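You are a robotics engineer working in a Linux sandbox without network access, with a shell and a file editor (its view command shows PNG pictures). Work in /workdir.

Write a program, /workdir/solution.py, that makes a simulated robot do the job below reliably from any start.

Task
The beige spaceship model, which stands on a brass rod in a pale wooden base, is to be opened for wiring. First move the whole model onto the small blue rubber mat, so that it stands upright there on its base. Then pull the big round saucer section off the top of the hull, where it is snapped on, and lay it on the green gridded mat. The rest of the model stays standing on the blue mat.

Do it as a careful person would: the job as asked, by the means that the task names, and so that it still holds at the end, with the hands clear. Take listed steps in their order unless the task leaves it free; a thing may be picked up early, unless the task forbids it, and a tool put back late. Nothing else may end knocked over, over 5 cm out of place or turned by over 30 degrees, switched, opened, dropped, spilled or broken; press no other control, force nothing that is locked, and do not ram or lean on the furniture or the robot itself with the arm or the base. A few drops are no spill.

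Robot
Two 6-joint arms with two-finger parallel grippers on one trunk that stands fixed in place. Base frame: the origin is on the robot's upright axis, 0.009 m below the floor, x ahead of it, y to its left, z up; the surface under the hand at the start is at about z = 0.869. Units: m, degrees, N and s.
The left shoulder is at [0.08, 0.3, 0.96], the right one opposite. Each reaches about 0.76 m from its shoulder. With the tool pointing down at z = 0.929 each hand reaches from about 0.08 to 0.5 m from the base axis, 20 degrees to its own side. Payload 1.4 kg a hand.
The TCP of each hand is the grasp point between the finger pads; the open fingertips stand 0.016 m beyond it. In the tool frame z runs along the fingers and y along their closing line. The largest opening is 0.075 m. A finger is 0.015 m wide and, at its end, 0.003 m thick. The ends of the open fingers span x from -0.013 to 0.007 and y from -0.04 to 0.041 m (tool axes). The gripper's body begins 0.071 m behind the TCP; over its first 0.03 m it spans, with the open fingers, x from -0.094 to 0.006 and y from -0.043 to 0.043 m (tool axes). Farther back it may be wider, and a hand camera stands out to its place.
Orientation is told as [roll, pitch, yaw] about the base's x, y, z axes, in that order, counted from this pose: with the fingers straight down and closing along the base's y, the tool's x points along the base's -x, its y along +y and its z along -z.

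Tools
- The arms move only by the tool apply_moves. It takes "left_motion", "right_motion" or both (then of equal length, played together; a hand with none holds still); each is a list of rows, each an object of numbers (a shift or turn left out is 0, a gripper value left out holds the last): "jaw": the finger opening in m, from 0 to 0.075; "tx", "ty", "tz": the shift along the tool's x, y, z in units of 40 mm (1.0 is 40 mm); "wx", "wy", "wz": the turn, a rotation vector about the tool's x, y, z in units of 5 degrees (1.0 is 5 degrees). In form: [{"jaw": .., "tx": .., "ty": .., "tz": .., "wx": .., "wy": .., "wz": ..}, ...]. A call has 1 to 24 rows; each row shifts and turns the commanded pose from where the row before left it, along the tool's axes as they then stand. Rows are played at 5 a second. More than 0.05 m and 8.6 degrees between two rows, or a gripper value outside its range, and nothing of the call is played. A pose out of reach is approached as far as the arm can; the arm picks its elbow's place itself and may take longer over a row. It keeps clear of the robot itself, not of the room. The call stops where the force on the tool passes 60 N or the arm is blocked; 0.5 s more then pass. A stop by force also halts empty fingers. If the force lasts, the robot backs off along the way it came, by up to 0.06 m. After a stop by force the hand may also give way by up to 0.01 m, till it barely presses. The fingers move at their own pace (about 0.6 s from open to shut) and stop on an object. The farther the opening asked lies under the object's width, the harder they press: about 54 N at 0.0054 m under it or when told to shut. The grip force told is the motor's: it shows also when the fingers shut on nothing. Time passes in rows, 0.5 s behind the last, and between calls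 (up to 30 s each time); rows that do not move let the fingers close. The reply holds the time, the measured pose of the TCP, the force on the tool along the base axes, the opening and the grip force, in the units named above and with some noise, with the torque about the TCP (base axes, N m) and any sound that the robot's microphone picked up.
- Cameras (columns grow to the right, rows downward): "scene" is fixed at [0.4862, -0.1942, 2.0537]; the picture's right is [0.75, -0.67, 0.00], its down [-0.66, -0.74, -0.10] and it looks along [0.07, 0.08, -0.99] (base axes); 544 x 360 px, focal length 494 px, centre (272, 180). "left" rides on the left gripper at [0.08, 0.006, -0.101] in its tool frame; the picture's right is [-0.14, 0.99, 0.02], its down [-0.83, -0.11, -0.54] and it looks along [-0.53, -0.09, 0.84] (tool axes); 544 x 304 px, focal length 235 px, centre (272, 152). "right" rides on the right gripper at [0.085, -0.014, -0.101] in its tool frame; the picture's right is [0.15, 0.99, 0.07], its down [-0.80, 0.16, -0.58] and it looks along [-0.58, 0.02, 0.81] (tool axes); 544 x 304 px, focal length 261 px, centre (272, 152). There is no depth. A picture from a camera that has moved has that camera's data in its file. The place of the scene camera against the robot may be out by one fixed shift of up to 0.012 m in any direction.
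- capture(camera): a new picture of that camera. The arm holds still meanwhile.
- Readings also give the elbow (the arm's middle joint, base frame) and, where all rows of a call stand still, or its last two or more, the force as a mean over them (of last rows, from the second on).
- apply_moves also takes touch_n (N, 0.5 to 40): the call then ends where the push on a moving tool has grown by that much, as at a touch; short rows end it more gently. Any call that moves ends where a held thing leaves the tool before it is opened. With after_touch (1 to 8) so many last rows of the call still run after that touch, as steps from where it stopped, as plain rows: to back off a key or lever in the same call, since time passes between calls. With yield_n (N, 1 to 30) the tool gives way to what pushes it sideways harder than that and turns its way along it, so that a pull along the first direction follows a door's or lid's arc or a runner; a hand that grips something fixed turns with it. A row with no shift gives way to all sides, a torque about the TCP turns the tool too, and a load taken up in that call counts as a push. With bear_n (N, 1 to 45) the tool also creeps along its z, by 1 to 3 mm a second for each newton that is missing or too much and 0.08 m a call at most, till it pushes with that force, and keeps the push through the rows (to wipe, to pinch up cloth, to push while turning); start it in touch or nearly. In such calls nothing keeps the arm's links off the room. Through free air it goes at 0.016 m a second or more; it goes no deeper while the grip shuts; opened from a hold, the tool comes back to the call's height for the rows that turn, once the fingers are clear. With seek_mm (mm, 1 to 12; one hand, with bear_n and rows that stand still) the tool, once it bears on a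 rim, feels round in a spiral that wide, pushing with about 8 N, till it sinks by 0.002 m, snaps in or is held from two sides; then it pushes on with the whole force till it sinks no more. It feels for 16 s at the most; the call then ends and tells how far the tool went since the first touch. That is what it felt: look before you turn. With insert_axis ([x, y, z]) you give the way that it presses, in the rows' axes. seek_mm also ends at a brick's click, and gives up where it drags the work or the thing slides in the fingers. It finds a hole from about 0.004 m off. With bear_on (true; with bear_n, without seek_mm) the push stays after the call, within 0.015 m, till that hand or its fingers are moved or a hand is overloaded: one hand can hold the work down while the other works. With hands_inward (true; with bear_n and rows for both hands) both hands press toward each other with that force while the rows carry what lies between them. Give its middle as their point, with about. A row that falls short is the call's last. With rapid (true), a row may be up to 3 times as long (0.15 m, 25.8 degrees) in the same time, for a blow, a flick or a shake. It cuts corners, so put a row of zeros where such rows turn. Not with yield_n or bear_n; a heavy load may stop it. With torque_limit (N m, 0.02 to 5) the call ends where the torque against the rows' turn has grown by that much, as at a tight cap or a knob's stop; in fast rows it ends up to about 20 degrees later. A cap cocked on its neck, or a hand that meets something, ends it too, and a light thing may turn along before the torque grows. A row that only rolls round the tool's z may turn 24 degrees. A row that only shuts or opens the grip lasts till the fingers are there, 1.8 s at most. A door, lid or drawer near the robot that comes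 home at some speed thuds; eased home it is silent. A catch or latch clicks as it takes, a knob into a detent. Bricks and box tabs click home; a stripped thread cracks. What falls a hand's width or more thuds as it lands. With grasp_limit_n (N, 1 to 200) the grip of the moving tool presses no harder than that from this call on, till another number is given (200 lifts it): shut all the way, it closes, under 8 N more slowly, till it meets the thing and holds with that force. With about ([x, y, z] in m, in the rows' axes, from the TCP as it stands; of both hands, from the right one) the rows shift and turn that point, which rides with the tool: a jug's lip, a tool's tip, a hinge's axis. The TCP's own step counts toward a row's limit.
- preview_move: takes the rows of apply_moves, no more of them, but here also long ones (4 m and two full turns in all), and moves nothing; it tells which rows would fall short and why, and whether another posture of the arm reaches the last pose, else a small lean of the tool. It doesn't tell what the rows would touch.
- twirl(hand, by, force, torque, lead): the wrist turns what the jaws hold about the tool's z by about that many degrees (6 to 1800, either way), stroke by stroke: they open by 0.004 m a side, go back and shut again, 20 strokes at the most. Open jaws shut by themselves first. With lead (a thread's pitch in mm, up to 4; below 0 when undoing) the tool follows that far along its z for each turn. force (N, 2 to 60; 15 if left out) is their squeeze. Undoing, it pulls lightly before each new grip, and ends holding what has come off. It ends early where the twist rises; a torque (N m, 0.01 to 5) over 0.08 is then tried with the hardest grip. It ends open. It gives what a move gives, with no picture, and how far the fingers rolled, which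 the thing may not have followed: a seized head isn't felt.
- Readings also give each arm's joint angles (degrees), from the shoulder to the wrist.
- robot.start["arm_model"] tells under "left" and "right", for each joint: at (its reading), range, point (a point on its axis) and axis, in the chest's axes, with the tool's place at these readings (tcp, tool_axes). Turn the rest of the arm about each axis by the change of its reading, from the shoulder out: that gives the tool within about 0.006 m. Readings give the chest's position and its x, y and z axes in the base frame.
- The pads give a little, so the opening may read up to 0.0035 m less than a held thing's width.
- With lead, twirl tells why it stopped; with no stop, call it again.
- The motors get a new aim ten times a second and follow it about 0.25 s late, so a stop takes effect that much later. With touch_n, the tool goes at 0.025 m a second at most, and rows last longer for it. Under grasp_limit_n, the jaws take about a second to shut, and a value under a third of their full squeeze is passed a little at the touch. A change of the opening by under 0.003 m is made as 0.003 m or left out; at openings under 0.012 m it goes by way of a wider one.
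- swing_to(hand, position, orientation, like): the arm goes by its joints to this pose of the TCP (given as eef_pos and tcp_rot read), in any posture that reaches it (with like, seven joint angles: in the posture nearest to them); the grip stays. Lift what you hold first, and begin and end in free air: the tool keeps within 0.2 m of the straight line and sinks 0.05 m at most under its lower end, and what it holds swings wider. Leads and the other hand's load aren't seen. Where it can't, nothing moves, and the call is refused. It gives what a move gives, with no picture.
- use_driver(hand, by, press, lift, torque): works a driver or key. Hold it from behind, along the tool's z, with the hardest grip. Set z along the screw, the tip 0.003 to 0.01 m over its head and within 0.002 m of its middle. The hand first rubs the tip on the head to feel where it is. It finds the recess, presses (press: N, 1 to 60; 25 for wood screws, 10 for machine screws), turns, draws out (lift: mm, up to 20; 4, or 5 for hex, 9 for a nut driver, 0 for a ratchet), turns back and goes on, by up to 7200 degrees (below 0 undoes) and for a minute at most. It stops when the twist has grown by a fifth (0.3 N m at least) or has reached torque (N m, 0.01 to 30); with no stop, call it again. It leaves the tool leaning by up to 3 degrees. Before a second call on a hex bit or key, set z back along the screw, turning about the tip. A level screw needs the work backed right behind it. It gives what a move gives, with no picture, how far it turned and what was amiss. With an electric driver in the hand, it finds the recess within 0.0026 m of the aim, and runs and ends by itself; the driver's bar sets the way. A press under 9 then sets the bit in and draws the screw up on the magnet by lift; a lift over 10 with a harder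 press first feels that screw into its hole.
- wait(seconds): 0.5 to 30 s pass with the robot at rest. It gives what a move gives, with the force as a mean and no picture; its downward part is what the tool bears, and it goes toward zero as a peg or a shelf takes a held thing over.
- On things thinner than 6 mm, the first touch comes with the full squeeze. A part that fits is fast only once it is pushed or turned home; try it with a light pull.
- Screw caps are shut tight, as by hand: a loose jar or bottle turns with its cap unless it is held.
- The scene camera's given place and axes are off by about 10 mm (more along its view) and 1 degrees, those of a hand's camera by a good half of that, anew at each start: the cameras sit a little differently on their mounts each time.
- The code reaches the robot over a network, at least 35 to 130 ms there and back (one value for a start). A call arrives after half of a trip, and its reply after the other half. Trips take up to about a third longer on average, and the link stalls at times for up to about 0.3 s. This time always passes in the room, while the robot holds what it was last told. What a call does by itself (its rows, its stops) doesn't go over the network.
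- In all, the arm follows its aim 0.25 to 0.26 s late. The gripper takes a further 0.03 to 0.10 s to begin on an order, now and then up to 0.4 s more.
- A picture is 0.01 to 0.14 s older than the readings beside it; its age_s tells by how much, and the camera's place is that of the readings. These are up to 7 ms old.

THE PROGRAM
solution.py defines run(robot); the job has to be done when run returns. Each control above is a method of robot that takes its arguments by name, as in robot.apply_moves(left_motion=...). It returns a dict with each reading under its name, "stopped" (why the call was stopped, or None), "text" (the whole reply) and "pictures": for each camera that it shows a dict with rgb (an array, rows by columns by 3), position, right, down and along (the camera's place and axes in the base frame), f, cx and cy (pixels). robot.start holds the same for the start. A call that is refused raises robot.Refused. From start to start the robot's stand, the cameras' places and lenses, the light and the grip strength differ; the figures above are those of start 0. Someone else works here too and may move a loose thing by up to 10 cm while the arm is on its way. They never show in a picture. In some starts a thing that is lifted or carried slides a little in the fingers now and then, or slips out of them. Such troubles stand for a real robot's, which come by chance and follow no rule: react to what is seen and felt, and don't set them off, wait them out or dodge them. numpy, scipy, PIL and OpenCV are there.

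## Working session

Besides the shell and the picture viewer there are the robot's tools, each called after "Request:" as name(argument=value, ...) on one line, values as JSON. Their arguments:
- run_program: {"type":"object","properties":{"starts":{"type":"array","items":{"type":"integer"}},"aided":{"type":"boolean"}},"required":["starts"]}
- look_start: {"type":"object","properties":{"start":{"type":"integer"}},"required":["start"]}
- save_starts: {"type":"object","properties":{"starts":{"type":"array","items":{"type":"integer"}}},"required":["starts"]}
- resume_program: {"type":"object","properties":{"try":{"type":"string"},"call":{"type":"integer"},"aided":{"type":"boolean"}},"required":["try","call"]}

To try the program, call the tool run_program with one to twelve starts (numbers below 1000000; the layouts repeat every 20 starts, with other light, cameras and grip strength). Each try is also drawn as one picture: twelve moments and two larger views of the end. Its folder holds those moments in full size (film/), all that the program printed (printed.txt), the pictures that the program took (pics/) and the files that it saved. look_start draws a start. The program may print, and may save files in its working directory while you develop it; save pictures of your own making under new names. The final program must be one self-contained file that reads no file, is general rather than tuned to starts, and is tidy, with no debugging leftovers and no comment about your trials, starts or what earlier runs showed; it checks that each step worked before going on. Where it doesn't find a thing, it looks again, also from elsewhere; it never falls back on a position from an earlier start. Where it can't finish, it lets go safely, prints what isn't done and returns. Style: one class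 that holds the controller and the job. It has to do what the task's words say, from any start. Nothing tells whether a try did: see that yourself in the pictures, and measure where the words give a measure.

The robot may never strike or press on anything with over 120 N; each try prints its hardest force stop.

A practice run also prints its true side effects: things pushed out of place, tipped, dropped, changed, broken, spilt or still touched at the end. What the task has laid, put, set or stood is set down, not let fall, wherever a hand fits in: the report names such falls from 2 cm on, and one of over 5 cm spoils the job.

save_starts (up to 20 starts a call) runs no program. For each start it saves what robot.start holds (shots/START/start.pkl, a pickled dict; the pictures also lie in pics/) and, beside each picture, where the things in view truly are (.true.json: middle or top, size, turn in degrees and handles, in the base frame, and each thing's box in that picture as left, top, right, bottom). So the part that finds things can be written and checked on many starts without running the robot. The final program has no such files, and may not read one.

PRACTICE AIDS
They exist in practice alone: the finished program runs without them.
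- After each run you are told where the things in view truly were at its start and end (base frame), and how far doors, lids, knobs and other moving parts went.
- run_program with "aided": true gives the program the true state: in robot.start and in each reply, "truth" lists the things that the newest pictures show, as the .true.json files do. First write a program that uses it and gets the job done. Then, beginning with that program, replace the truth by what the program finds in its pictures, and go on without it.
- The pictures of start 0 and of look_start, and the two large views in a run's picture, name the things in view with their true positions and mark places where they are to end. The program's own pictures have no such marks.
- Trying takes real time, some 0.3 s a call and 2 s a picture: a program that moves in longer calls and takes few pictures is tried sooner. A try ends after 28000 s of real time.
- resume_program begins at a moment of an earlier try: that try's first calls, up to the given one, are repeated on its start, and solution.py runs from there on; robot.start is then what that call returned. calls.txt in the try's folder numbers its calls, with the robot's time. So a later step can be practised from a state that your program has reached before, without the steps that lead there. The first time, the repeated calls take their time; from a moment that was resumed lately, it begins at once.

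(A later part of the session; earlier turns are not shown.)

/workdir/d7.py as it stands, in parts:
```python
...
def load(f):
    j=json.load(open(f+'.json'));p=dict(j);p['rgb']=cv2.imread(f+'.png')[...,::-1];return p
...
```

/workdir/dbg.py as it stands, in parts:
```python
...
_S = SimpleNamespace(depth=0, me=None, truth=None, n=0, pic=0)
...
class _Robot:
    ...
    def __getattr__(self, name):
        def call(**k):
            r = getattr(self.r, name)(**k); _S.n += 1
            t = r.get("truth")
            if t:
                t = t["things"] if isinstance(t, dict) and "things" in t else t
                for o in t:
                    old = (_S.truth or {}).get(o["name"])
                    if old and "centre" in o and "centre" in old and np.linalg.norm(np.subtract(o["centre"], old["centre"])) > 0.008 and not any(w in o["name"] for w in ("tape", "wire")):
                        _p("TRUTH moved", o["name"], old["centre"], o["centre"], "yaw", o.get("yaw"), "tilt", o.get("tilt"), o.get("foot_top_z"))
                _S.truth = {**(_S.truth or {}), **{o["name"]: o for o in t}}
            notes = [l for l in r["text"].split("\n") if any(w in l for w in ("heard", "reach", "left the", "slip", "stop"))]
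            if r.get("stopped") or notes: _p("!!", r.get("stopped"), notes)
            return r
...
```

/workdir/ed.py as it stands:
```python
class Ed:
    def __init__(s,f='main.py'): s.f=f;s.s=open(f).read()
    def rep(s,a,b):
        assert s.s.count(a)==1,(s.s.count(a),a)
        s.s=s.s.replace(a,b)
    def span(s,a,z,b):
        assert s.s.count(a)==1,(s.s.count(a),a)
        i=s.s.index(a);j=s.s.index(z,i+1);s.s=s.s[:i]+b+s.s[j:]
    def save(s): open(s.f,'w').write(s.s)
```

```bash
cd /workdir; grep -v -e settle -e ' fit ' -e see_mat runs/015_start1/log.txt | cut -c1-150 | sed -n '36,140p'; for s in 1 2 3 5 6 7 8 10; do echo $s; grep -e '!!' -e 'see_saucer' runs/015_start$s/log.txt | cut -c1-200; grep 'TRUTH moved saucer' runs/015_start$s/log.txt | tail -1; done
```

```text
[ 15]  =park -> True 
[ 15]  take left H[0.008 0.01  0.202]az60 dip-0.0 rod
[ 15]   approach left H[0.008 0.01  0.202]az60 dip-0.0 0.034
[ 16]    travel left [  3.  21. 106. -41.  69.  -1.] -> True err[-2. -1. -1.][-0.   0.5  0.1] F[-2.2 -0.8  0. ] w0.075 g0.0
[ 17]    see_model scene ns -> True T[0.745 0.166 0.86 ][  0.    0.  -84.1] bench 0.8599 vs true [3. 1. 0.] yaw -84.0 tilt 0 foot [0.86, 1.205]
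[ 18]    register left -> H[-0.051 -0.097  0.204]az59 dip1.7 T[0.745 0.166 0.858][  0.    0.  -84.1] bench 0.8587 vs true [ 4.  1. -1.] yaw -84.0 tilt
[ 19]    set_jaw left 0.034 -> None err[-2. -1. -0.][-0.   0.3  0.2] F[-3.9 -0.3 -0.9] w0.0354 g0.0
[ 20]    move left H[0.646 0.208 1.06 ]az-24 dip-0.0 0.012 -> True err[-1. -1.  5.][-0.2 -0.4 -0.1] F[-0.3 -0.8  2.8] w0.0354 g0.1
[ 22]    register left -> H[-0.051 -0.094  0.209]az60 dip0.5 T[0.746 0.166 0.858][  0.    0.  -84.1] bench 0.8581 vs true [ 4.  1. -2.] yaw -84.0 tilt
[ 23]    move left H[0.71 0.18 1.06]az-24 dip-0.0 0.012 -> True err[-1.  1. -0.][-0.1 -0.2 -0.1] F[-6.7  1.7 -0.7] w0.0354 g0.1
[ 24]    register left -> H[-0.019 -0.03   0.201]az60 dip-0.5 T[0.746 0.166 0.858][  0.    0.  -84.1] bench 0.8582 vs true [ 4.  1. -2.] yaw -84.0 til
[ 25]    move left H[0.756 0.16  1.06 ]az-24 dip-0.0 0.012 -> True err[-2.  3.  1.][-0.1 -0.3 -0. ] F[-6.7  2.2 -0.7] w0.0354 g0.0
[ 27]    register left -> H[0.008 0.011 0.202]az62 dip-1.0 T[0.745 0.166 0.858][  0.    0.  -84.1] bench 0.8585 vs true [ 4.  1. -1.] yaw -84.0 tilt 0
[ 27]   =approach -> True 
[ 28]   set_jaw left 0.000 40 -> None err[-0. -0.  1.][-1.4  0.4  0.2] F[0.8 0.  1.1] w0.009 g35.7
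[ 28]  =take -> True 
[ 28]  carry left -44.081
[ 28]   lift left
[ 29]    bear left 5.000 -> True err[ 0. -1.  5.][-1.   0.3  0. ] F[ 1.9  0.2 -3.4] w0.009 g35.3
[ 30]    bear left 6.000 -> True err[ 0. -1.  6.][-0.9  0.1 -0.1] F[ 1.5  0.3 -3.8] w0.009 g35.6
[ 31]    bear left 7.000 -> True err[ 2.  1. 11.][-0.  -1.5  0.2] F[ 6.1 -0.7 -3.6] w0.009 g35.4
[ 32]    move left H[0.757 0.16  1.087]az-24 dip-0.2 0.006 5.500 -> True err[  1.  -0. -12.][ 0.5  1.2 -0. ] F[ 4.7  0.3 -5.8] w0.009 g35.7
[ 32]   =lift -> True 
[ 36]    TRUTH moved spaceship model [0.731, 0.219, 1.046] [0.663, 0.258, 1.038] yaw -82.0 tilt 3 [0.855, 1.221]
[ 36]    TRUTH moved saucer section [0.757, 0.045, 1.231] [0.699, 0.084, 1.222] yaw -82.0 tilt 3 [1.184, 1.261]
[ 36]   move left H[0.68  0.211 1.088]az-10 dip-0.3 0.012 -> True err[ 4. -6. 36.][-0.9 -6.3 -1.3] F[ 6.8 -1.5 -3.3] w0.0103 g43.1
[ 40]    TRUTH moved spaceship model [0.658, 0.259, 1.038] [0.651, 0.263, 1.045] yaw -81.0 tilt 6 [0.853, 1.236]
[ 40]   move left H[0.68  0.211 1.113]az-10 dip-0.3 0.004 -> True err[-1. -1. 14.][-0.2 -3.   0.1] F[ 1.4  0.4 -4.9] w0.0103 g43.0
[ 40]  =carry -> None 
[ 40]  let_go left
[ 41]   bear left 0.000 -> True err[ 1. -3. 12.][ 0.  -2.2 -0.4] F[-5.2 -0.7 -2.1] w0.0103 g42.8
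[ 42]    TRUTH moved spaceship model [0.653, 0.263, 1.046] [0.664, 0.271, 1.047] yaw -92.0 tilt 9 [0.847, 1.246]
[ 42]    TRUTH moved saucer section [0.704, 0.087, 1.224] [0.676, 0.078, 1.213] yaw -92.0 tilt 9 [1.161, 1.265]
[ 42]    !! None ["left hand out of reach, approached as far as the arm can: row 1 (row 1: the arm can't take that pose from this posture; short by 0.
[ 42]   set_jaw left 0.034 24 -> None err[ 1. -4.  8.][ 0.3 -1.6 -0.8] F[-1.1  0.8  0.7] w0.0343 g0.1
[ 45]    TRUTH moved spaceship model [0.662, 0.275, 1.045] [0.655, 0.285, 1.037] yaw -91.0 tilt 3 [0.855, 1.22]
[ 45]    TRUTH moved saucer section [0.674, 0.085, 1.215] [0.662, 0.108, 1.222] yaw -91.0 tilt 3 [1.184, 1.259]
[ 45]   move left H[0.562 0.232 1.113]az-10 dip-0.3 0.015 -> True err[  5.   1. -23.][-0.   1.7  0.4] F[ 4.6 -1.4 -0.3] w0.0343 g0.0
[ 46]   set_jaw left 0.075 -> None err[  5.   1. -22.][-0.1  1.6  0.4] F[ 2.6 -1.3  0.6] w0.0743 g0.0
[ 46]  =let_go -> None 
[ 46] =move_model -> None 
[ 46] survey (model,saucer,blue mat,green mat)
[ 47]  see_model scene ns -> True T[0.662 0.232 0.863][  0.    0.  -92.1] bench 0.8585 vs true [ 3.  2. -1.] yaw -91.0 tilt 3 foot [0.855, 1.22]
[ 47] =survey -> None 
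[ 47] move_model
[ 47]  plan_carry -> (left,H[0.008 0.01  0.202]az60 dip-0.0,-42.095) 
[ 47]  park right (T[0.588 0.272 0.863][  0.    0.  -67.1],T[0.514 0.312 0.863][  0.    0.  -42.1])
[ 47]  =park -> True 
[ 47]  take left H[0.008 0.01  0.202]az60 dip-0.0 rod
[ 47]   approach left H[0.008 0.01  0.202]az60 dip-0.0 0.034
[ 48]    travel left [-12.   8. 122. -45.  46.  -1.] -> True err[ 1.  2. -7.][-0.4 -2.5 -0. ] F[-3.2  0.2  0.5] w0.0743 g0.1
[ 49]    see_model scene ns -> True T[0.66  0.233 0.865][  0.    0.  -92.1] bench 0.8585 vs true [1. 3. 0.] yaw -91.0 tilt 3 foot [0.855, 1.22]
[ 50]    register left -> H[-0.06  -0.099  0.193]az59 dip-4.2 T[0.66  0.233 0.865][  0.    0.  -92.1] bench 0.8587 vs true [1. 3. 0.] yaw -91.0 tilt 3
[ 51]    set_jaw left 0.034 -> None err[ 1.  0. -7.][-0.4 -2.8 -0.2] F[-2.2 -0.2 -0.4] w0.0347 g0.0
[ 52]    move left H[0.568 0.289 1.067]az-32 dip-0.0 0.012 -> True err[ 1. -0. -5.][-0.2 -2.8 -0.7] F[-3.1  0.8 -1.1] w0.0347 g0.1
[ 55]    register left -> H[-0.056 -0.097  0.208]az59 dip-2.2 T[0.66  0.233 0.865][  0.    0.  -92.1] bench 0.8587 vs true [1. 3. 0.] yaw -91.0 tilt 3
[ 56]    move left H[0.627 0.251 1.067]az-32 dip-0.0 0.012 -> True err[-4.  1. 21.][ 0.8 -2.9 -0.2] F[-5.5 -0.5 -0.7] w0.0347 g0.0
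[ 58]    register left -> H[-0.015 -0.033  0.207]az59 dip-2.0 T[0.66  0.233 0.865][  0.    0.  -92.1] bench 0.8590 vs true [1. 3. 1.] yaw -91.0 tilt 3
[ 59]    move left H[0.669 0.225 1.067]az-32 dip-0.0 0.012 -> True err[-2.  0.  9.][ 0.3 -0.7 -0.2] F[-6.   0.2 -0.7] w0.0347 g0.0
[ 60]     TRUTH moved saucer section [0.663, 0.103, 1.22] [0.661, 0.115, 1.223] yaw -93.0 tilt 2 [1.187, 1.26]
[ 61]    register left -> H[0.014 0.011 0.208]az60 dip-0.8 T[0.66  0.232 0.865][  0.    0.  -92.1] bench 0.8591 vs true [-2. -1.  1.] yaw -93.0 tilt 2
[ 62]    move left H[0.669 0.224 1.067]az-32 dip-0.0 0.012 -> True err[ 1. -2.  2.][0.2 0.2 0.4] F[-3.2  0.4 -0.4] w0.0347 g0.1
[ 65]    register left -> H[0.013 0.013 0.211]az59 dip-2.1 T[0.659 0.232 0.865][  0.    0.  -92.1] bench 0.8593 vs true [-3.  1. -0.] yaw -93.0 tilt 3
[ 66]    move left H[0.669 0.224 1.067]az-32 dip-0.0 0.012 -> True err[ 2. -1.  3.][-0.2 -0.5 -0.3] F[ 0.7 -0.8  1.9] w0.0347 g0.1
[ 68]    register left -> H[0.009 0.012 0.205]az59 dip-1.7 T[0.659 0.232 0.866][  0.    0.  -92.1] bench 0.8595 vs true [-3.  0.  0.] yaw -93.0 tilt 3
[ 68]   =approach -> True 
[ 69]   set_jaw left 0.000 40 -> None err[ 1.  0. -0.][-0.6 -0.  -0.3] F[ 1.3 -1.1  1.1] w0.0092 g34.7
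[ 69]  =take -> True 
[ 69]  carry left -42.095
[ 69]   lift left
[ 70]    bear left 5.000 -> True err[ 1. -1.  3.][-0.7 -0.4 -0.3] F[ 2.6  0.1 -3.5] w0.0092 g35.0
[ 71]    bear left 6.000 -> True err[ 1. -2.  3.][-0.7 -0.5 -0.3] F[-1.3 -0.6 -4.6] w0.0092 g35.0
[ 72]    bear left 7.000 -> True err[1. 0. 5.][-0.5 -1.1 -0.1] F[ 7.2 -0.3 -5.6] w0.0092 g34.7
[ 73]    bear left 8.000 -> True err[2. 2. 9.][-0.  -2.8  0. ] F[-1.7 -0.7 -6.6] w0.0092 g34.9
[ 74]    move left H[0.669 0.223 1.095]az-32 dip-0.1 0.006 6.500 -> True err[ -1.   1. -17.][-0.1  0.8 -0.2] F[-2.5 -0.7 -9.6] w0.0092 g35.0
[ 74]   =lift -> True 
[ 75]    TRUTH moved spaceship model [0.655, 0.289, 1.044] [0.654, 0.29, 1.059] yaw -92.0 tilt 4 [0.872, 1.245]
[ 75]    TRUTH moved saucer section [0.662, 0.109, 1.225] [0.661, 0.11, 1.239] yaw -92.0 tilt 4 [1.198, 1.281]
[ 77]    TRUTH moved spaceship model [0.654, 0.29, 1.059] [0.561, 0.326, 1.051] yaw -67.0 tilt 4 [0.864, 1.238]
[ 77]    TRUTH moved saucer section [0.661, 0.11, 1.239] [0.642, 0.163, 1.231] yaw -67.0 tilt 4 [1.189, 1.272]
[ 77]   move left H[0.598 0.268 1.089]az-7 dip-0.3 0.012 -> True err[ 2.  3. -4.][0.3 0.2 0.1] F[ 5.6  0.3 -6. ] w0.0092 g34.8
[ 80]    TRUTH moved spaceship model [0.559, 0.324, 1.056] [0.468, 0.349, 1.065] yaw -42.0 tilt 3 [0.882, 1.247]
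[ 80]    TRUTH moved saucer section [0.639, 0.162, 1.237] [0.607, 0.236, 1.247] yaw -42.0 tilt 3 [1.209, 1.285]
[ 80]   move left H[0.526 0.314 1.098]az18 dip-0.4 0.012 -> True err[-2.  1. -0.][ 0.1 -0.6  0.1] F[ 5.2 -0.3 -5.7] w0.0092 g34.5
[ 82]    TRUTH moved spaceship model [0.468, 0.349, 1.065] [0.467, 0.349, 1.047] yaw -42.0 tilt 3 [0.865, 1.229]
[ 82]    TRUTH moved saucer section [0.607, 0.236, 1.247] [0.606, 0.236, 1.23] yaw -42.0 tilt 3 [1.193, 1.267]
[ 82]   move left H[0.526 0.314 1.074]az18 dip-0.4 0.004 -> True err[-2.  1.  6.][ 0.1 -0.8  0.1] F[ 0.6  1.9 -4.1] w0.0092 g35.1
[ 82]  =carry -> None 
[ 82]  let_go left
[ 83]    TRUTH moved spaceship model [0.467, 0.349, 1.047] [0.471, 0.352, 1.039] yaw -42.0 tilt 1 [0.862, 1.216]
[ 83]   bear left 0.000 -> True err[ 0.  5. -4.][-0.9 -2.   0.6] F[-4.3  0.9  2.3] w0.0092 g34.5
[ 84]    TRUTH moved saucer section [0.604, 0.243, 1.228] [0.596, 0.246, 1.229] yaw -42.0 tilt 0 [1.198, 1.26]
[ 84]    !! None ["left hand out of reach, approached as far as the arm can: row 1 (row 1: the arm can't take that pose from this posture; short by 0.
[ 84]   set_jaw left 0.034 24 -> None err[ 0.  6. -2.][-1.  -2.2  0.9] F[0.8 0.3 0.7] w0.034 g0.1
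[ 87]   move left H[0.412 0.277 1.074]az18 dip-0.4 0.015 -> True err[ -1.   0. -13.][ 1.  -1.2 -0.3] F[3.2 0.1 1.1] w0.034 g0.0
[ 88]   set_jaw left 0.075 -> None err[ -1.   1. -14.][ 1.1 -1.  -0.3] F[ 2.2 -0.9  0.6] w0.075 g0.1
[ 88]  =let_go -> None 
[ 88] =move_model -> None 
[ 88] survey (model,saucer,blue mat,green mat)
[ 89]  see_model scene ns -> True T[0.512 0.325 0.862][  0.    0.  -42.2] bench 0.8595 vs true [ 0.  4. -3.] yaw -42.0 tilt 0 foot [0.864, 1.21]
[ 89] =survey -> None 
[ 89] open_model
[ 90]  travel right [ 48.  12.  89. -13. 100.  90.] -> True err[ 1. -3. -2.][-0.3 -0.1  0.1] F[-3.1 -3.8 -2. ] w0.075 g0.0
[ 90]  take left H[0.007 0.008 0.202]az60 dip-0.0 rod
[ 90]   approach left H[0.007 0.008 0.202]az60 dip-0.0 0.034
1
[ 42]    !! None ["left hand out of reach, approached as far as the arm can: row 1 (row 1: the arm can't take that pose from this posture; short by 0.0 m and 3.0 degrees)"]
[ 84]    !! None ["left hand out of reach, approached as far as the arm can: row 1 (row 1: the arm can't take that pose from this posture; short by 0.0 m and 3.0 degrees)"]
[132]    !! None ['heard: pop']
[153]  see_saucer scene ns -> True T[ 0.457 -0.063  0.891][ 4.   6.8 -3.3]
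[146]    TRUTH moved saucer section [0.465, -0.056, 0.891] [0.459, -0.06, 0.885] yaw -56.0 tilt 8 [0.839, 0.931]
2
[ 89]    !! None ['heard: pop']
[111]  see_saucer scene ns -> True T[ 0.45  -0.146  0.882][2.5 1.7 0.2]
[102]    TRUTH moved saucer section [0.45, -0.134, 0.945] [0.453, -0.133, 0.897] yaw -43.0 tilt 20 [0.827, 0.968]
3
[ 88]    !! None ['heard: pop']
[109]  see_saucer scene ns -> True T[ 0.457 -0.361  0.885][5.3 2.5 1.1]
[103]    TRUTH moved saucer section [0.466, -0.355, 0.891] [0.46, -0.358, 0.885] yaw -71.0 tilt 8 [0.839, 0.931]
5
[ 82]    !! None ['heard: pop']
[102]  see_saucer scene ns -> True T[ 0.471 -0.065  0.878][5.2 2.7 4.1]
[ 92]    TRUTH moved saucer section [0.464, -0.064, 0.934] [0.475, -0.055, 0.899] yaw -37.0 tilt 18 [0.829, 0.969]
6
[ 86]    !! None ['heard: pop']
[101]    !! None ["right hand out of reach, approached as far as the arm can: row 10 (row 10: the arm would meet the robot's body; short by 0.01 m and 0.0 degrees)"]
[102]    !! None ["right hand out of reach, approached as far as the arm can: row 1 (row 1: the arm would meet the robot's body; short by 0.004 m and 0.0 degrees)"]
[107]  see_saucer scene ns -> True T[ 0.429 -0.149  0.878][2.  5.3 0.1]
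[ 98]    TRUTH moved saucer section [0.418, -0.143, 0.931] [0.429, -0.135, 0.898] yaw -40.0 tilt 18 [0.828, 0.968]
7
[ 91]    !! None ['heard: pop']
[113]  see_saucer scene ns -> True T[ 0.482 -0.395  0.892][6.2 2.3 1.1]
[105]    TRUTH moved saucer section [0.481, -0.393, 0.898] [0.478, -0.395, 0.889] yaw -80.0 tilt 15 [0.82, 0.958]
8
[ 91]    !! None ['heard: pop']
[104]    !! None ["right hand out of reach, approached as far as the arm can: row 9 (row 9: the arm would meet the robot's body; short by 0.011 m and 0.0 degrees)"]
[110]  see_saucer scene ns -> True T[ 0.436 -0.35   0.896][6.  5.2 3.1]
[102]    TRUTH moved saucer section [0.45, -0.346, 0.904] [0.445, -0.349, 0.894] yaw -71.0 tilt 13 [0.828, 0.96]
10
[ 85]    !! None ['heard: pop']
[100]    !! None ["right hand out of reach, approached as far as the arm can: row 8 (row 8: the arm would meet the robot's body; short by 0.004 m and 0.0 degrees)"]
[106]  see_saucer scene ns -> True T[ 0.427 -0.297  0.886][5.5 3.1 0.9]
[100]    TRUTH moved saucer section [0.428, -0.291, 0.887] [0.42, -0.294, 0.881] yaw -64.0 tilt 8 [0.835, 0.927]
```

```bash
cd /workdir && sed -n '/^\[ 32\]/,/^\[ 42\]/p' runs/015_start1/log.txt | grep -v 'moved saucer' | cut -c1-190; echo; sed -n '/^\[ 90\]/,$p' runs/015_start1/log.txt | grep -v -e see_mat -e ' fit ' -e 'moved saucer' | cut -c1-170 | grep -v -e 'right' 
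```

```text
[ 32]    move left H[0.757 0.16  1.087]az-24 dip-0.2 0.006 5.500 -> True err[  1.  -0. -12.][ 0.5  1.2 -0. ] F[ 4.7  0.3 -5.8] w0.009 g35.7
[ 32]   =lift -> True 
[ 34]   settle left 0.004 -> True err[ 1. -1. -9.][ 0.3  0.9 -0.1] F[ 6.  -0.3 -7.4] w0.009 g36.1
[ 35]   fit T[0.743 0.172 0.87 ][ -0.7   2.1 -84.6] share 0.76 moved[ 0. -1. -6.][ 0.4  0.4 -0.1] vs true [ 4.  1. -1.] yaw -85.0 tilt 2 foot [0.866, 1.226]
[ 35]   see_mat blue scene ns -> True [ 0.494  0.319 95.758  0.954]
[ 36]    TRUTH moved spaceship model [0.731, 0.219, 1.046] [0.663, 0.258, 1.038] yaw -82.0 tilt 3 [0.855, 1.221]
[ 36]   move left H[0.68  0.211 1.088]az-10 dip-0.3 0.012 -> True err[ 4. -6. 36.][-0.9 -6.3 -1.3] F[ 6.8 -1.5 -3.3] w0.0103 g43.1
[ 38]   settle left 0.004 -> True err[ 1. -4. 33.][-0.9 -6.  -0.7] F[ 6.8 -2.  -3.2] w0.0103 g43.9
[ 39]   fit T[0.671 0.215 0.864][ -1.1   2.6 -81.5] share 0.76 moved[  7.  -8. -56.][ 2.8  7.9 -9.8] vs true [3. 2. 1.] yaw -81.0 tilt 3 foot [0.855, 1.221]
[ 39]   see_mat blue scene ns -> True [ 0.494  0.319 95.758  0.954]
[ 40]    TRUTH moved spaceship model [0.658, 0.259, 1.038] [0.651, 0.263, 1.045] yaw -81.0 tilt 6 [0.853, 1.236]
[ 40]   move left H[0.68  0.211 1.113]az-10 dip-0.3 0.004 -> True err[-1. -1. 14.][-0.2 -3.   0.1] F[ 1.4  0.4 -4.9] w0.0103 g43.0
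[ 40]  =carry -> None 
[ 40]  let_go left
[ 41]   bear left 0.000 -> True err[ 1. -3. 12.][ 0.  -2.2 -0.4] F[-5.2 -0.7 -2.1] w0.0103 g42.8
[ 42]    TRUTH moved spaceship model [0.653, 0.263, 1.046] [0.664, 0.271, 1.047] yaw -92.0 tilt 9 [0.847, 1.246]

[ 90]  take left H[0.007 0.008 0.202]az60 dip-0.0 rod
[ 90]   approach left H[0.007 0.008 0.202]az60 dip-0.0 0.034
[ 91]    travel left [ 20. -34. 156. -35. 128.  -2.] -> True err[  7.   0. -16.][-1.5 -5.8  0.1] F[-0.5 -0.4  2. ] w0.075 g0.1
[ 92]    see_model scene ns -> True T[0.512 0.325 0.861][  0.    0.  -42.2] bench 0.8595 vs true [ 0.  4. -3.] yaw -42.0 tilt 0 foot [0.864, 1.21]
[ 93]    register left -> H[-0.051 -0.09   0.175]az61 dip-5.0 T[0.512 0.325 0.861][  0.    0.  -42.2] bench 0.8594 vs true [ 1.  4. -3.] yaw -42.0 tilt 0 foot [0.864, 1.2
[ 94]    set_jaw left 0.034 -> None err[  6.   0. -19.][-1.7 -5.5  0. ] F[ 1.  -1.8 -1.1] w0.035 g0.1
[ 95]    move left H[0.408 0.289 1.063]az18 dip-0.0 0.012 -> True err[  5.   1. -24.][-1.4 -5.1  0.1] F[ 0.9 -0.5 -3.7] w0.035 g0.1
[ 97]    settle left 0.004 -> True err[-4.  1. 25.][-3.5 -9.6  0. ] F[ 0.9 -0.3 -1.9] w0.035 g0.1
[ 98]    register left -> H[-0.06  -0.097  0.224]az61 dip-7.6 T[0.512 0.325 0.861][  0.    0.  -42.2] bench 0.8592 vs true [ 1.  4. -3.] yaw -42.0 tilt 0 foot [0.864, 1.2
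[ 99]    move left H[0.475 0.311 1.063]az18 dip-0.0 0.012 -> True err[-3.  0. 37.][-3.3 -9.5  0.4] F[-2.7 -1.  -0.6] w0.035 g0.1
[101]    settle left 0.004 -> True err[ 2. -1. 12.][-0.6 -3.1 -0.3] F[-0.9  0.  -0.8] w0.035 g0.0
[102]    register left -> H[-0.015 -0.032  0.212]az60 dip-2.5 T[0.513 0.325 0.861][  0.    0.  -42.2] bench 0.8591 vs true [ 1.  4. -3.] yaw -42.0 tilt 0 foot [0.864, 1.2
[103]    move left H[0.523 0.326 1.063]az18 dip-0.0 0.012 -> True err[ 1. -3. 19.][-0.4 -3.  -0.5] F[-4.2 -1.  -1.7] w0.035 g0.1
[105]    settle left 0.002 -> True err[3. 1. 0.][-0.2  0.1  0. ] F[ 0.9 -1.   0.6] w0.035 g0.1
[106]    register left -> H[0.01  0.014 0.202]az61 dip-0.3 T[0.513 0.325 0.861][  0.    0.  -42.2] bench 0.8591 vs true [ 1.  4. -3.] yaw -42.0 tilt 0 foot [0.864, 1.21] 
[107]    move left H[0.523 0.326 1.063]az18 dip-0.0 0.012 -> True err[4. 1. 0.][-0.2  0.2  0.1] F[ 3.9 -1.  -0.2] w0.035 g0.0
[109]    settle left 0.002 -> True err[-0.  1. -2.][-0.1  0.3 -0. ] F[ 1.6  0.6 -0.2] w0.035 g0.1
[110]    register left -> H[0.006 0.01  0.199]az62 dip-0.2 T[0.513 0.325 0.861][  0.    0.  -42.2] bench 0.8591 vs true [ 1.  4. -3.] yaw -42.0 tilt 0 foot [0.864, 1.21] 
[110]   =approach -> True 
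[111]   set_jaw left 0.000 40 -> None err[ 0. -0. -1.][-1.7 -0.4  0. ] F[ 4.5 -1.9  0.1] w0.0092 g34.2
[111]  =take -> True 
[127]   =approach -> True 
[128]  =take -> True 
[129]   bear left -9.000 -> True err[ 1. -3. -6.][-1.9  0.5  0.1] F[-3.7  0.8  7.7] w0.0092 g34.5
[132]    !! None ['heard: pop']
[134]   bear left 0.000 -> True err[ 1. -2. -2.][-2.  -0.5  0.4] F[ 4.9 -0.2 -0.1] w0.0092 g34.7
[134]  =pull -> True 
[136]    TRUTH moved spaceship model [0.468, 0.353, 1.037] [0.481, 0.356, 1.037] yaw -61.0 tilt 0 [0.864, 1.21]
[136]    TRUTH moved deflector dish [0.583, 0.259, 1.186] [0.562, 0.231, 1.186] yaw -66.0 tilt 7 [1.167, 1.204]
[148]  =lay -> None 
[148]  let_go left
[149]   set_jaw left 0.034 24 -> None err[ 2. -5.  4.][-0.2 -1.1 -0.4] F[ 1.8 -1.4  0.3] w0.034 g0.0
[150]   settle left 0.005 -> True err[ 0.  1. -2.][-0.   0.3  0.3] F[ 3.8 -1.6 -0.5] w0.034 g0.1
[151]   move left H[0.41  0.29  1.063]az18 dip0.0 0.015 -> True err[ -2.   5. -12.][ 1.5 -0.2 -0.1] F[ 3.2  0.  -0.1] w0.034 g0.1
[152]   set_jaw left 0.075 -> None err[ -3.   5. -12.][ 1.5 -0.1  0.3] F[ 1.  -0.3  0.4] w0.075 g0.1
[152]  =let_go -> None 
[152] =open_model -> None 
[152] survey (model,saucer,blue mat,green mat)
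[153]  see_model scene ns -> True T[0.515 0.314 0.861][  0.    0.  -60.7] bench 0.8601 vs true [ 2.  2. -3.] yaw -61.0 tilt 0 foot [0.864, 1.21]
[153]  see_saucer scene ns -> True T[ 0.457 -0.063  0.891][ 4.   6.8 -3.3]
[153] =survey -> None 
[154] =park -> True 
[154] park left
[155]  travel left [-70. -45. 145.  10.  90.   0.] -> True err[ 12.   1. -47.][-0.7 -5.8 -0.2] F[0.1 0.2 0.7] w0.075 g0.0
[155] =park -> True 
```

View /workdir/runs/015_start1/film.png

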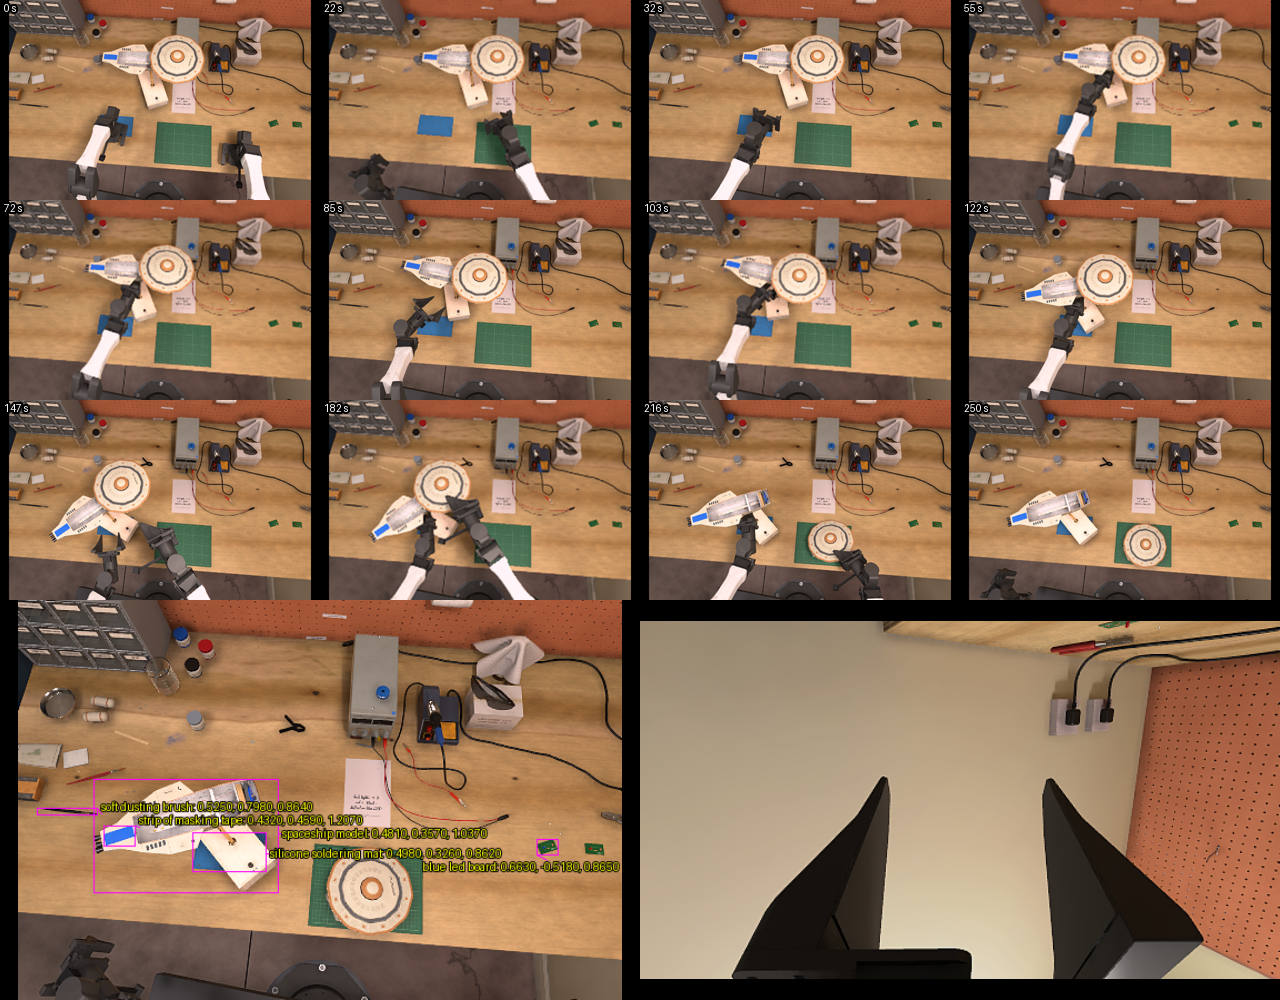

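```bash
cd /workdir && sed -n '/^\[127\]/,/^\[148\]/p' runs/015_start1/log.txt | grep -v -e see_mat | cut -c1-170; sed -n '40,43p;83,85p' runs/015_start1/calls.txt | cut -c1-400; python3 - <<'E'
import pickle
s=pickle.load(open('shots/1/start.pkl','rb'))
print(s['arm_model']['left']['range'])
E
ls runs/015_start1/film
```

```text
[127]     fit T[0.507 0.322 0.863][ -0.1   0.3 -41.3] share 0.83 moved[-2. -1.  1.][0.1 0.3 0.9] 
[127]    register right -> H[ 0.101 -0.068  0.367]az79 dip-0.4 T[0.513 0.323 0.862][  0.    0.  -42.2] bench 0.8601 vs true [ 2.  3. -3.] yaw -42.0 tilt 0 foot [0.864, 1.
[127]   =approach -> True 
[128]   set_jaw right 0.000 24 -> None err[ 1. -0.  1.][0.3 0.1 0.4] F[-3.5 -2.5 -0.2] w0.0265 g24.1
[128]  =take -> True 
[128]  pull right
[129]   bear left -9.000 -> True err[ 1. -3. -6.][-1.9  0.5  0.1] F[-3.7  0.8  7.7] w0.0092 g34.5
[130]   bear right 4.000 -> True err[1. 0. 3.][ 0.8 -0.3  0.3] F[-3.6 -2.4 -4. ] w0.0262 g23.6
[131]   bear right 5.500 -> True err[1. 0. 4.][ 0.8 -0.4  0.3] F[ 1.4  1.6 -1.4] w0.0262 g23.7
[132]    TRUTH moved saucer section [0.597, 0.245, 1.229] [0.589, 0.237, 1.295] yaw -42.0 tilt 9 [1.246, 1.344]
[132]    !! None ['heard: pop']
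[132]   bear right 7.000 -> True err[-6. -8. 57.][ 7.7 -6.4  0.3] F[ 3.8  4.6 -0.3] w0.0262 g23.7
[133]    TRUTH moved saucer section [0.589, 0.237, 1.295] [0.595, 0.245, 1.245] yaw -42.0 tilt 1 [1.212, 1.279]
[133]   move right H[0.541 0.204 1.28 ]az38 dip-0.0 -> False err[ 1.  1. -5.][-0.1  0.7  0.6] F[-4.5 -4.7 -5.1] w0.0262 g24.1
[134]   bear left 0.000 -> True err[ 1. -2. -2.][-2.  -0.5  0.4] F[ 4.9 -0.2 -0.1] w0.0092 g34.7
[134]  =pull -> True 
[134]  lay right H[-0.011 -0.069  0.   ]az80 dip-0.1
[135]   plan_lay right -> H[ 0.412 -0.101  0.918]az43 dip22.0 
[136]    TRUTH moved spaceship model [0.468, 0.353, 1.037] [0.481, 0.356, 1.037] yaw -61.0 tilt 0 [0.864, 1.21]
[136]    TRUTH moved saucer section [0.595, 0.245, 1.246] [0.481, -0.071, 1.249] yaw -57.0 tilt 3 [1.21, 1.287]
[136]    TRUTH moved deflector dish [0.583, 0.259, 1.186] [0.562, 0.231, 1.186] yaw -66.0 tilt 7 [1.167, 1.204]
[136]   move right H[ 0.412 -0.101  1.248]az43 dip-0.1 0.020 -> True err[ 5.  1. -3.][-0.   0.9 -0.1] F[2.1 1.3 0.8] w0.026 g22.0
[137]    TRUTH moved saucer section [0.481, -0.071, 1.249] [0.479, -0.077, 0.954] yaw -58.0 tilt 20 [0.886, 1.023]
[137]   move right H[ 0.412 -0.101  0.978]az43 dip22.0 0.018 -> True err[2. 1. 1.][0.7 1.3 0.2] F[-0.7 -0.3  2.1] w0.026 g22.2
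[138]   settle right 0.004 -> True err[ 0. -0. -3.][-0.1  1.  -0. ] F[ 4.2  0.4 -1.1] w0.026 g21.4
[139]   fit T[ 0.476 -0.08   0.954][-20.3   3.5 -48. ] share 0.75 moved[  9. -15.   3.][  1.3  -2.  -10.3] 
[140]    TRUTH moved saucer section [0.478, -0.079, 0.95] [0.466, -0.054, 0.945] yaw -58.0 tilt 21 [0.874, 1.017]
[140]   move right H[ 0.398 -0.075  0.978]az43 dip22.0 0.012 -> True err[ 2. -1. -7.][-0.7  0.6  0.1] F[ 3.  -0.4 -0.8] w0.026 g22.1
[141]    TRUTH moved saucer section [0.466, -0.054, 0.945] [0.465, -0.052, 0.954] yaw -58.0 tilt 20 [0.883, 1.024]
[141]   settle right 0.004 -> True err[0. 0. 0.][-0.1 -0.   0.1] F[ 4.2  0.1 -0.6] w0.026 g22.0
[142]   fit T[ 0.461 -0.054  0.968][-20.6   2.3 -49.8] share 0.78 moved[  6. -12.  15.][  0.2  -1.7 -12.2] 
[143]    TRUTH moved saucer section [0.465, -0.052, 0.954] [0.467, -0.05, 0.904] yaw -56.0 tilt 18 [0.837, 0.97]
[143]   move right H[ 0.398 -0.076  0.918]az43 dip22.0 0.005 0.000 -> True err[1. 0. 8.][ 0.8 -1.2 -0.2] F[-1.5 -1.2  2.9] w0.026 g22.2
[144]   set_jaw right 0.040 24 -> None err[1. 0. 8.][ 0.6 -1.1 -0.2] F[-0.8 -1.5  2.1] w0.04 g0.9
[145]   set_jaw right 0.062 24 -> None err[1. 0. 4.][ 0.4 -0.6 -0.2] F[0.8 0.2 0.8] w0.0621 g0.5
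[146]    TRUTH moved saucer section [0.465, -0.056, 0.891] [0.459, -0.06, 0.885] yaw -56.0 tilt 8 [0.839, 0.931]
[146]   move right H[ 0.31  -0.157  0.918]az43 dip22.0 0.015 -> True err[2. 0. 2.][ 0.3 -1.  -0.6] F[ 3.   0.7 -1. ] w0.0621 g0.1
[147]   move right H[ 0.31  -0.157  0.998]az43 dip22.0 -> True err[-0.  0. -4.][-0.1 -0.3 -0.4] F[ 0.9  1.  -2.5] w0.0621 g0.1
[148]   set_jaw right 0.075 -> None err[-0. -0. -3.][ 0.  -0.3 -0.2] F[ 0.3  1.5 -2.5] w0.075 g0.0
40 68.6 s apply_moves
41 71.8 s apply_moves
42 73.2 s apply_moves
43 74.1 s apply_moves
83 131.8 s apply_moves
84 133.2 s apply_moves
85 134.2 s apply_moves
[[-148.0, 173.0], [-88.0, 118.0], [0.0, 0.0], [2.0, 175.0], [-88.0, 88.0], [2.0, 178.0], [-118.0, 118.0]]
00_0s.png
01_22s.png
02_32s.png
03_55s.png
04_72s.png
05_85s.png
06_103s.png
07_122s.png
08_147s.png
09_182s.png
10_216s.png
11_250s.png
```

```bash
cd /workdir && python3 - <<'E'
from ed import Ed
e=Ed('dbg.py')
e.rep('''            t = r.get("truth")
''','''            t = r.get("truth")
            with open("raw.txt", "a") as f: print(f"#### {_S.n} {name}", {a: ([{x: round(y, 3) for x, y in row.items()} for row in b] if isinstance(b, list) and isinstance(b[0], dict) else b) for a, b in k.items()}, "\\n" + r["text"][:1500], file=f)
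''')
e.save()
E
cat main.py dbg.py > solution.py
```

```text
(no output)
```

Request:
run_program(starts=[1,11], aided=true)

```text
start 1: the program ran to its end; ended at 235 s after 134 calls; force stops 0; side effects: saucer broken; picture: runs/016_start1/film.png
truly, at the start (base frame, m): spaceship model middle [0.73, 0.219, 1.032], turned -84.0 degrees; soldering mat top [0.497, 0.322, 0.862], turned -78.0 degrees; silicone soldering mat middle [0.497, 0.322, 0.862], turned -84.0 degrees; green work mat middle [0.466, -0.054, 0.861], turned -84.0 degrees; barrel plug middle [0.725, -0.4, 0.865], turned -149.0 degrees; blue led board middle [0.663, -0.518, 0.865], turned -62.0 degrees; black lead middle [0.719, -0.171, 0.863]; red lead middle [0.73, -0.174, 0.864]; long crocodile clip middle [0.753, -0.27, 0.862], turned -126.0 degrees; red clip lead middle [0.807, -0.17, 0.863]; wiring note middle [0.732, -0.017, 0.86], its own corners [[0.624, 0.036, 0.86], [0.64, -0.093, 0.86], [0.839, -0.069, 0.86], [0.823, 0.06, 0.86]], 100% lying open; red led board middle [0.68, -0.644, 0.865], turned -84.0 degrees
truly, at the end (base frame, m): spaceship model middle [0.477, 0.351, 1.037], turned -66.0 degrees; strip of masking tape middle [0.438, 0.457, 1.207], turned -66.0 degrees; fine enamelled wire middle [0.49, 0.308, 1.047]; silicone soldering mat middle [0.504, 0.335, 0.862], turned -89.0 degrees; soft dusting brush middle [0.525, 0.798, 0.864], turned -86.0 degrees; blue led board middle [0.663, -0.518, 0.865], turned -62.0 degrees
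truly, parts that move: fine current knob turns from 0 (shut) to 300 (open) degrees: 0 at the start, 0 to 0 on the way, 0 at the end; current knob turns from 0 (shut) to 300 (open) degrees: 150 at the start, 150 to 150 on the way, 150 at the end; fine voltage knob turns from 0 (shut) to 300 (open) degrees: 0 at the start, 0 to 0 on the way, 0 at the end; voltage knob turns from 0 (shut) to 300 (open) degrees: 0 at the start, 0 to 0 on the way, 0 at the end; clamp lever turns from 0 (shut) to 42 (open) degrees: -0 at the start, -0 to -0 on the way, -0 at the end
True False
time 234.5

start 11: the program ran to its end; ended at 200 s after 105 calls; force stops 0; side effects: none; picture: runs/016_start11/film.png
truly, at the start (base frame, m): spaceship model middle [0.752, -0.1, 1.025], turned -96.0 degrees; soldering mat top [0.546, 0.049, 0.855], turned -90.0 degrees; green work mat middle [0.437, -0.311, 0.854], turned -96.0 degrees; silicone soldering mat middle [0.546, 0.049, 0.854], turned -96.0 degrees; wiring note middle [0.704, -0.331, 0.852], its own corners [[0.61, -0.257, 0.852], [0.598, -0.387, 0.852], [0.797, -0.405, 0.852], [0.809, -0.275, 0.852]], 100% lying open; black lead middle [0.665, -0.474, 0.855]; red lead middle [0.667, -0.488, 0.855]; red clip lead middle [0.737, -0.45, 0.853]; long crocodile clip middle [0.698, -0.531, 0.855], turned -61.0 degrees
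truly, at the end (base frame, m): spaceship model middle [0.529, 0.078, 1.029], turned -57.0 degrees; saucer section middle [0.432, -0.322, 0.878], turned -61.0 degrees; green work mat middle [0.437, -0.311, 0.854], turned -96.0 degrees; blue led board middle [0.477, -0.829, 0.857], turned -106.0 degrees; strip of masking tape middle [0.473, 0.176, 1.2], turned -57.0 degrees; barrel plug middle [0.616, -0.704, 0.858], turned -162.0 degrees
truly, parts that move: fine current knob turns from 0 (shut) to 300 (open) degrees: 0 at the start, 0 to 0 on the way, 0 at the end; current knob turns from 0 (shut) to 300 (open) degrees: 150 at the start, 150 to 150 on the way, 150 at the end; fine voltage knob turns from 0 (shut) to 300 (open) degrees: 0 at the start, 0 to 0 on the way, 0 at the end; voltage knob turns from 0 (shut) to 300 (open) degrees: 0 at the start, 0 to 0 on the way, 0 at the end; clamp lever turns from 0 (shut) to 42 (open) degrees: -0 at the start, -0 to -0 on the way, -0 at the end
True True
time 199.7
```

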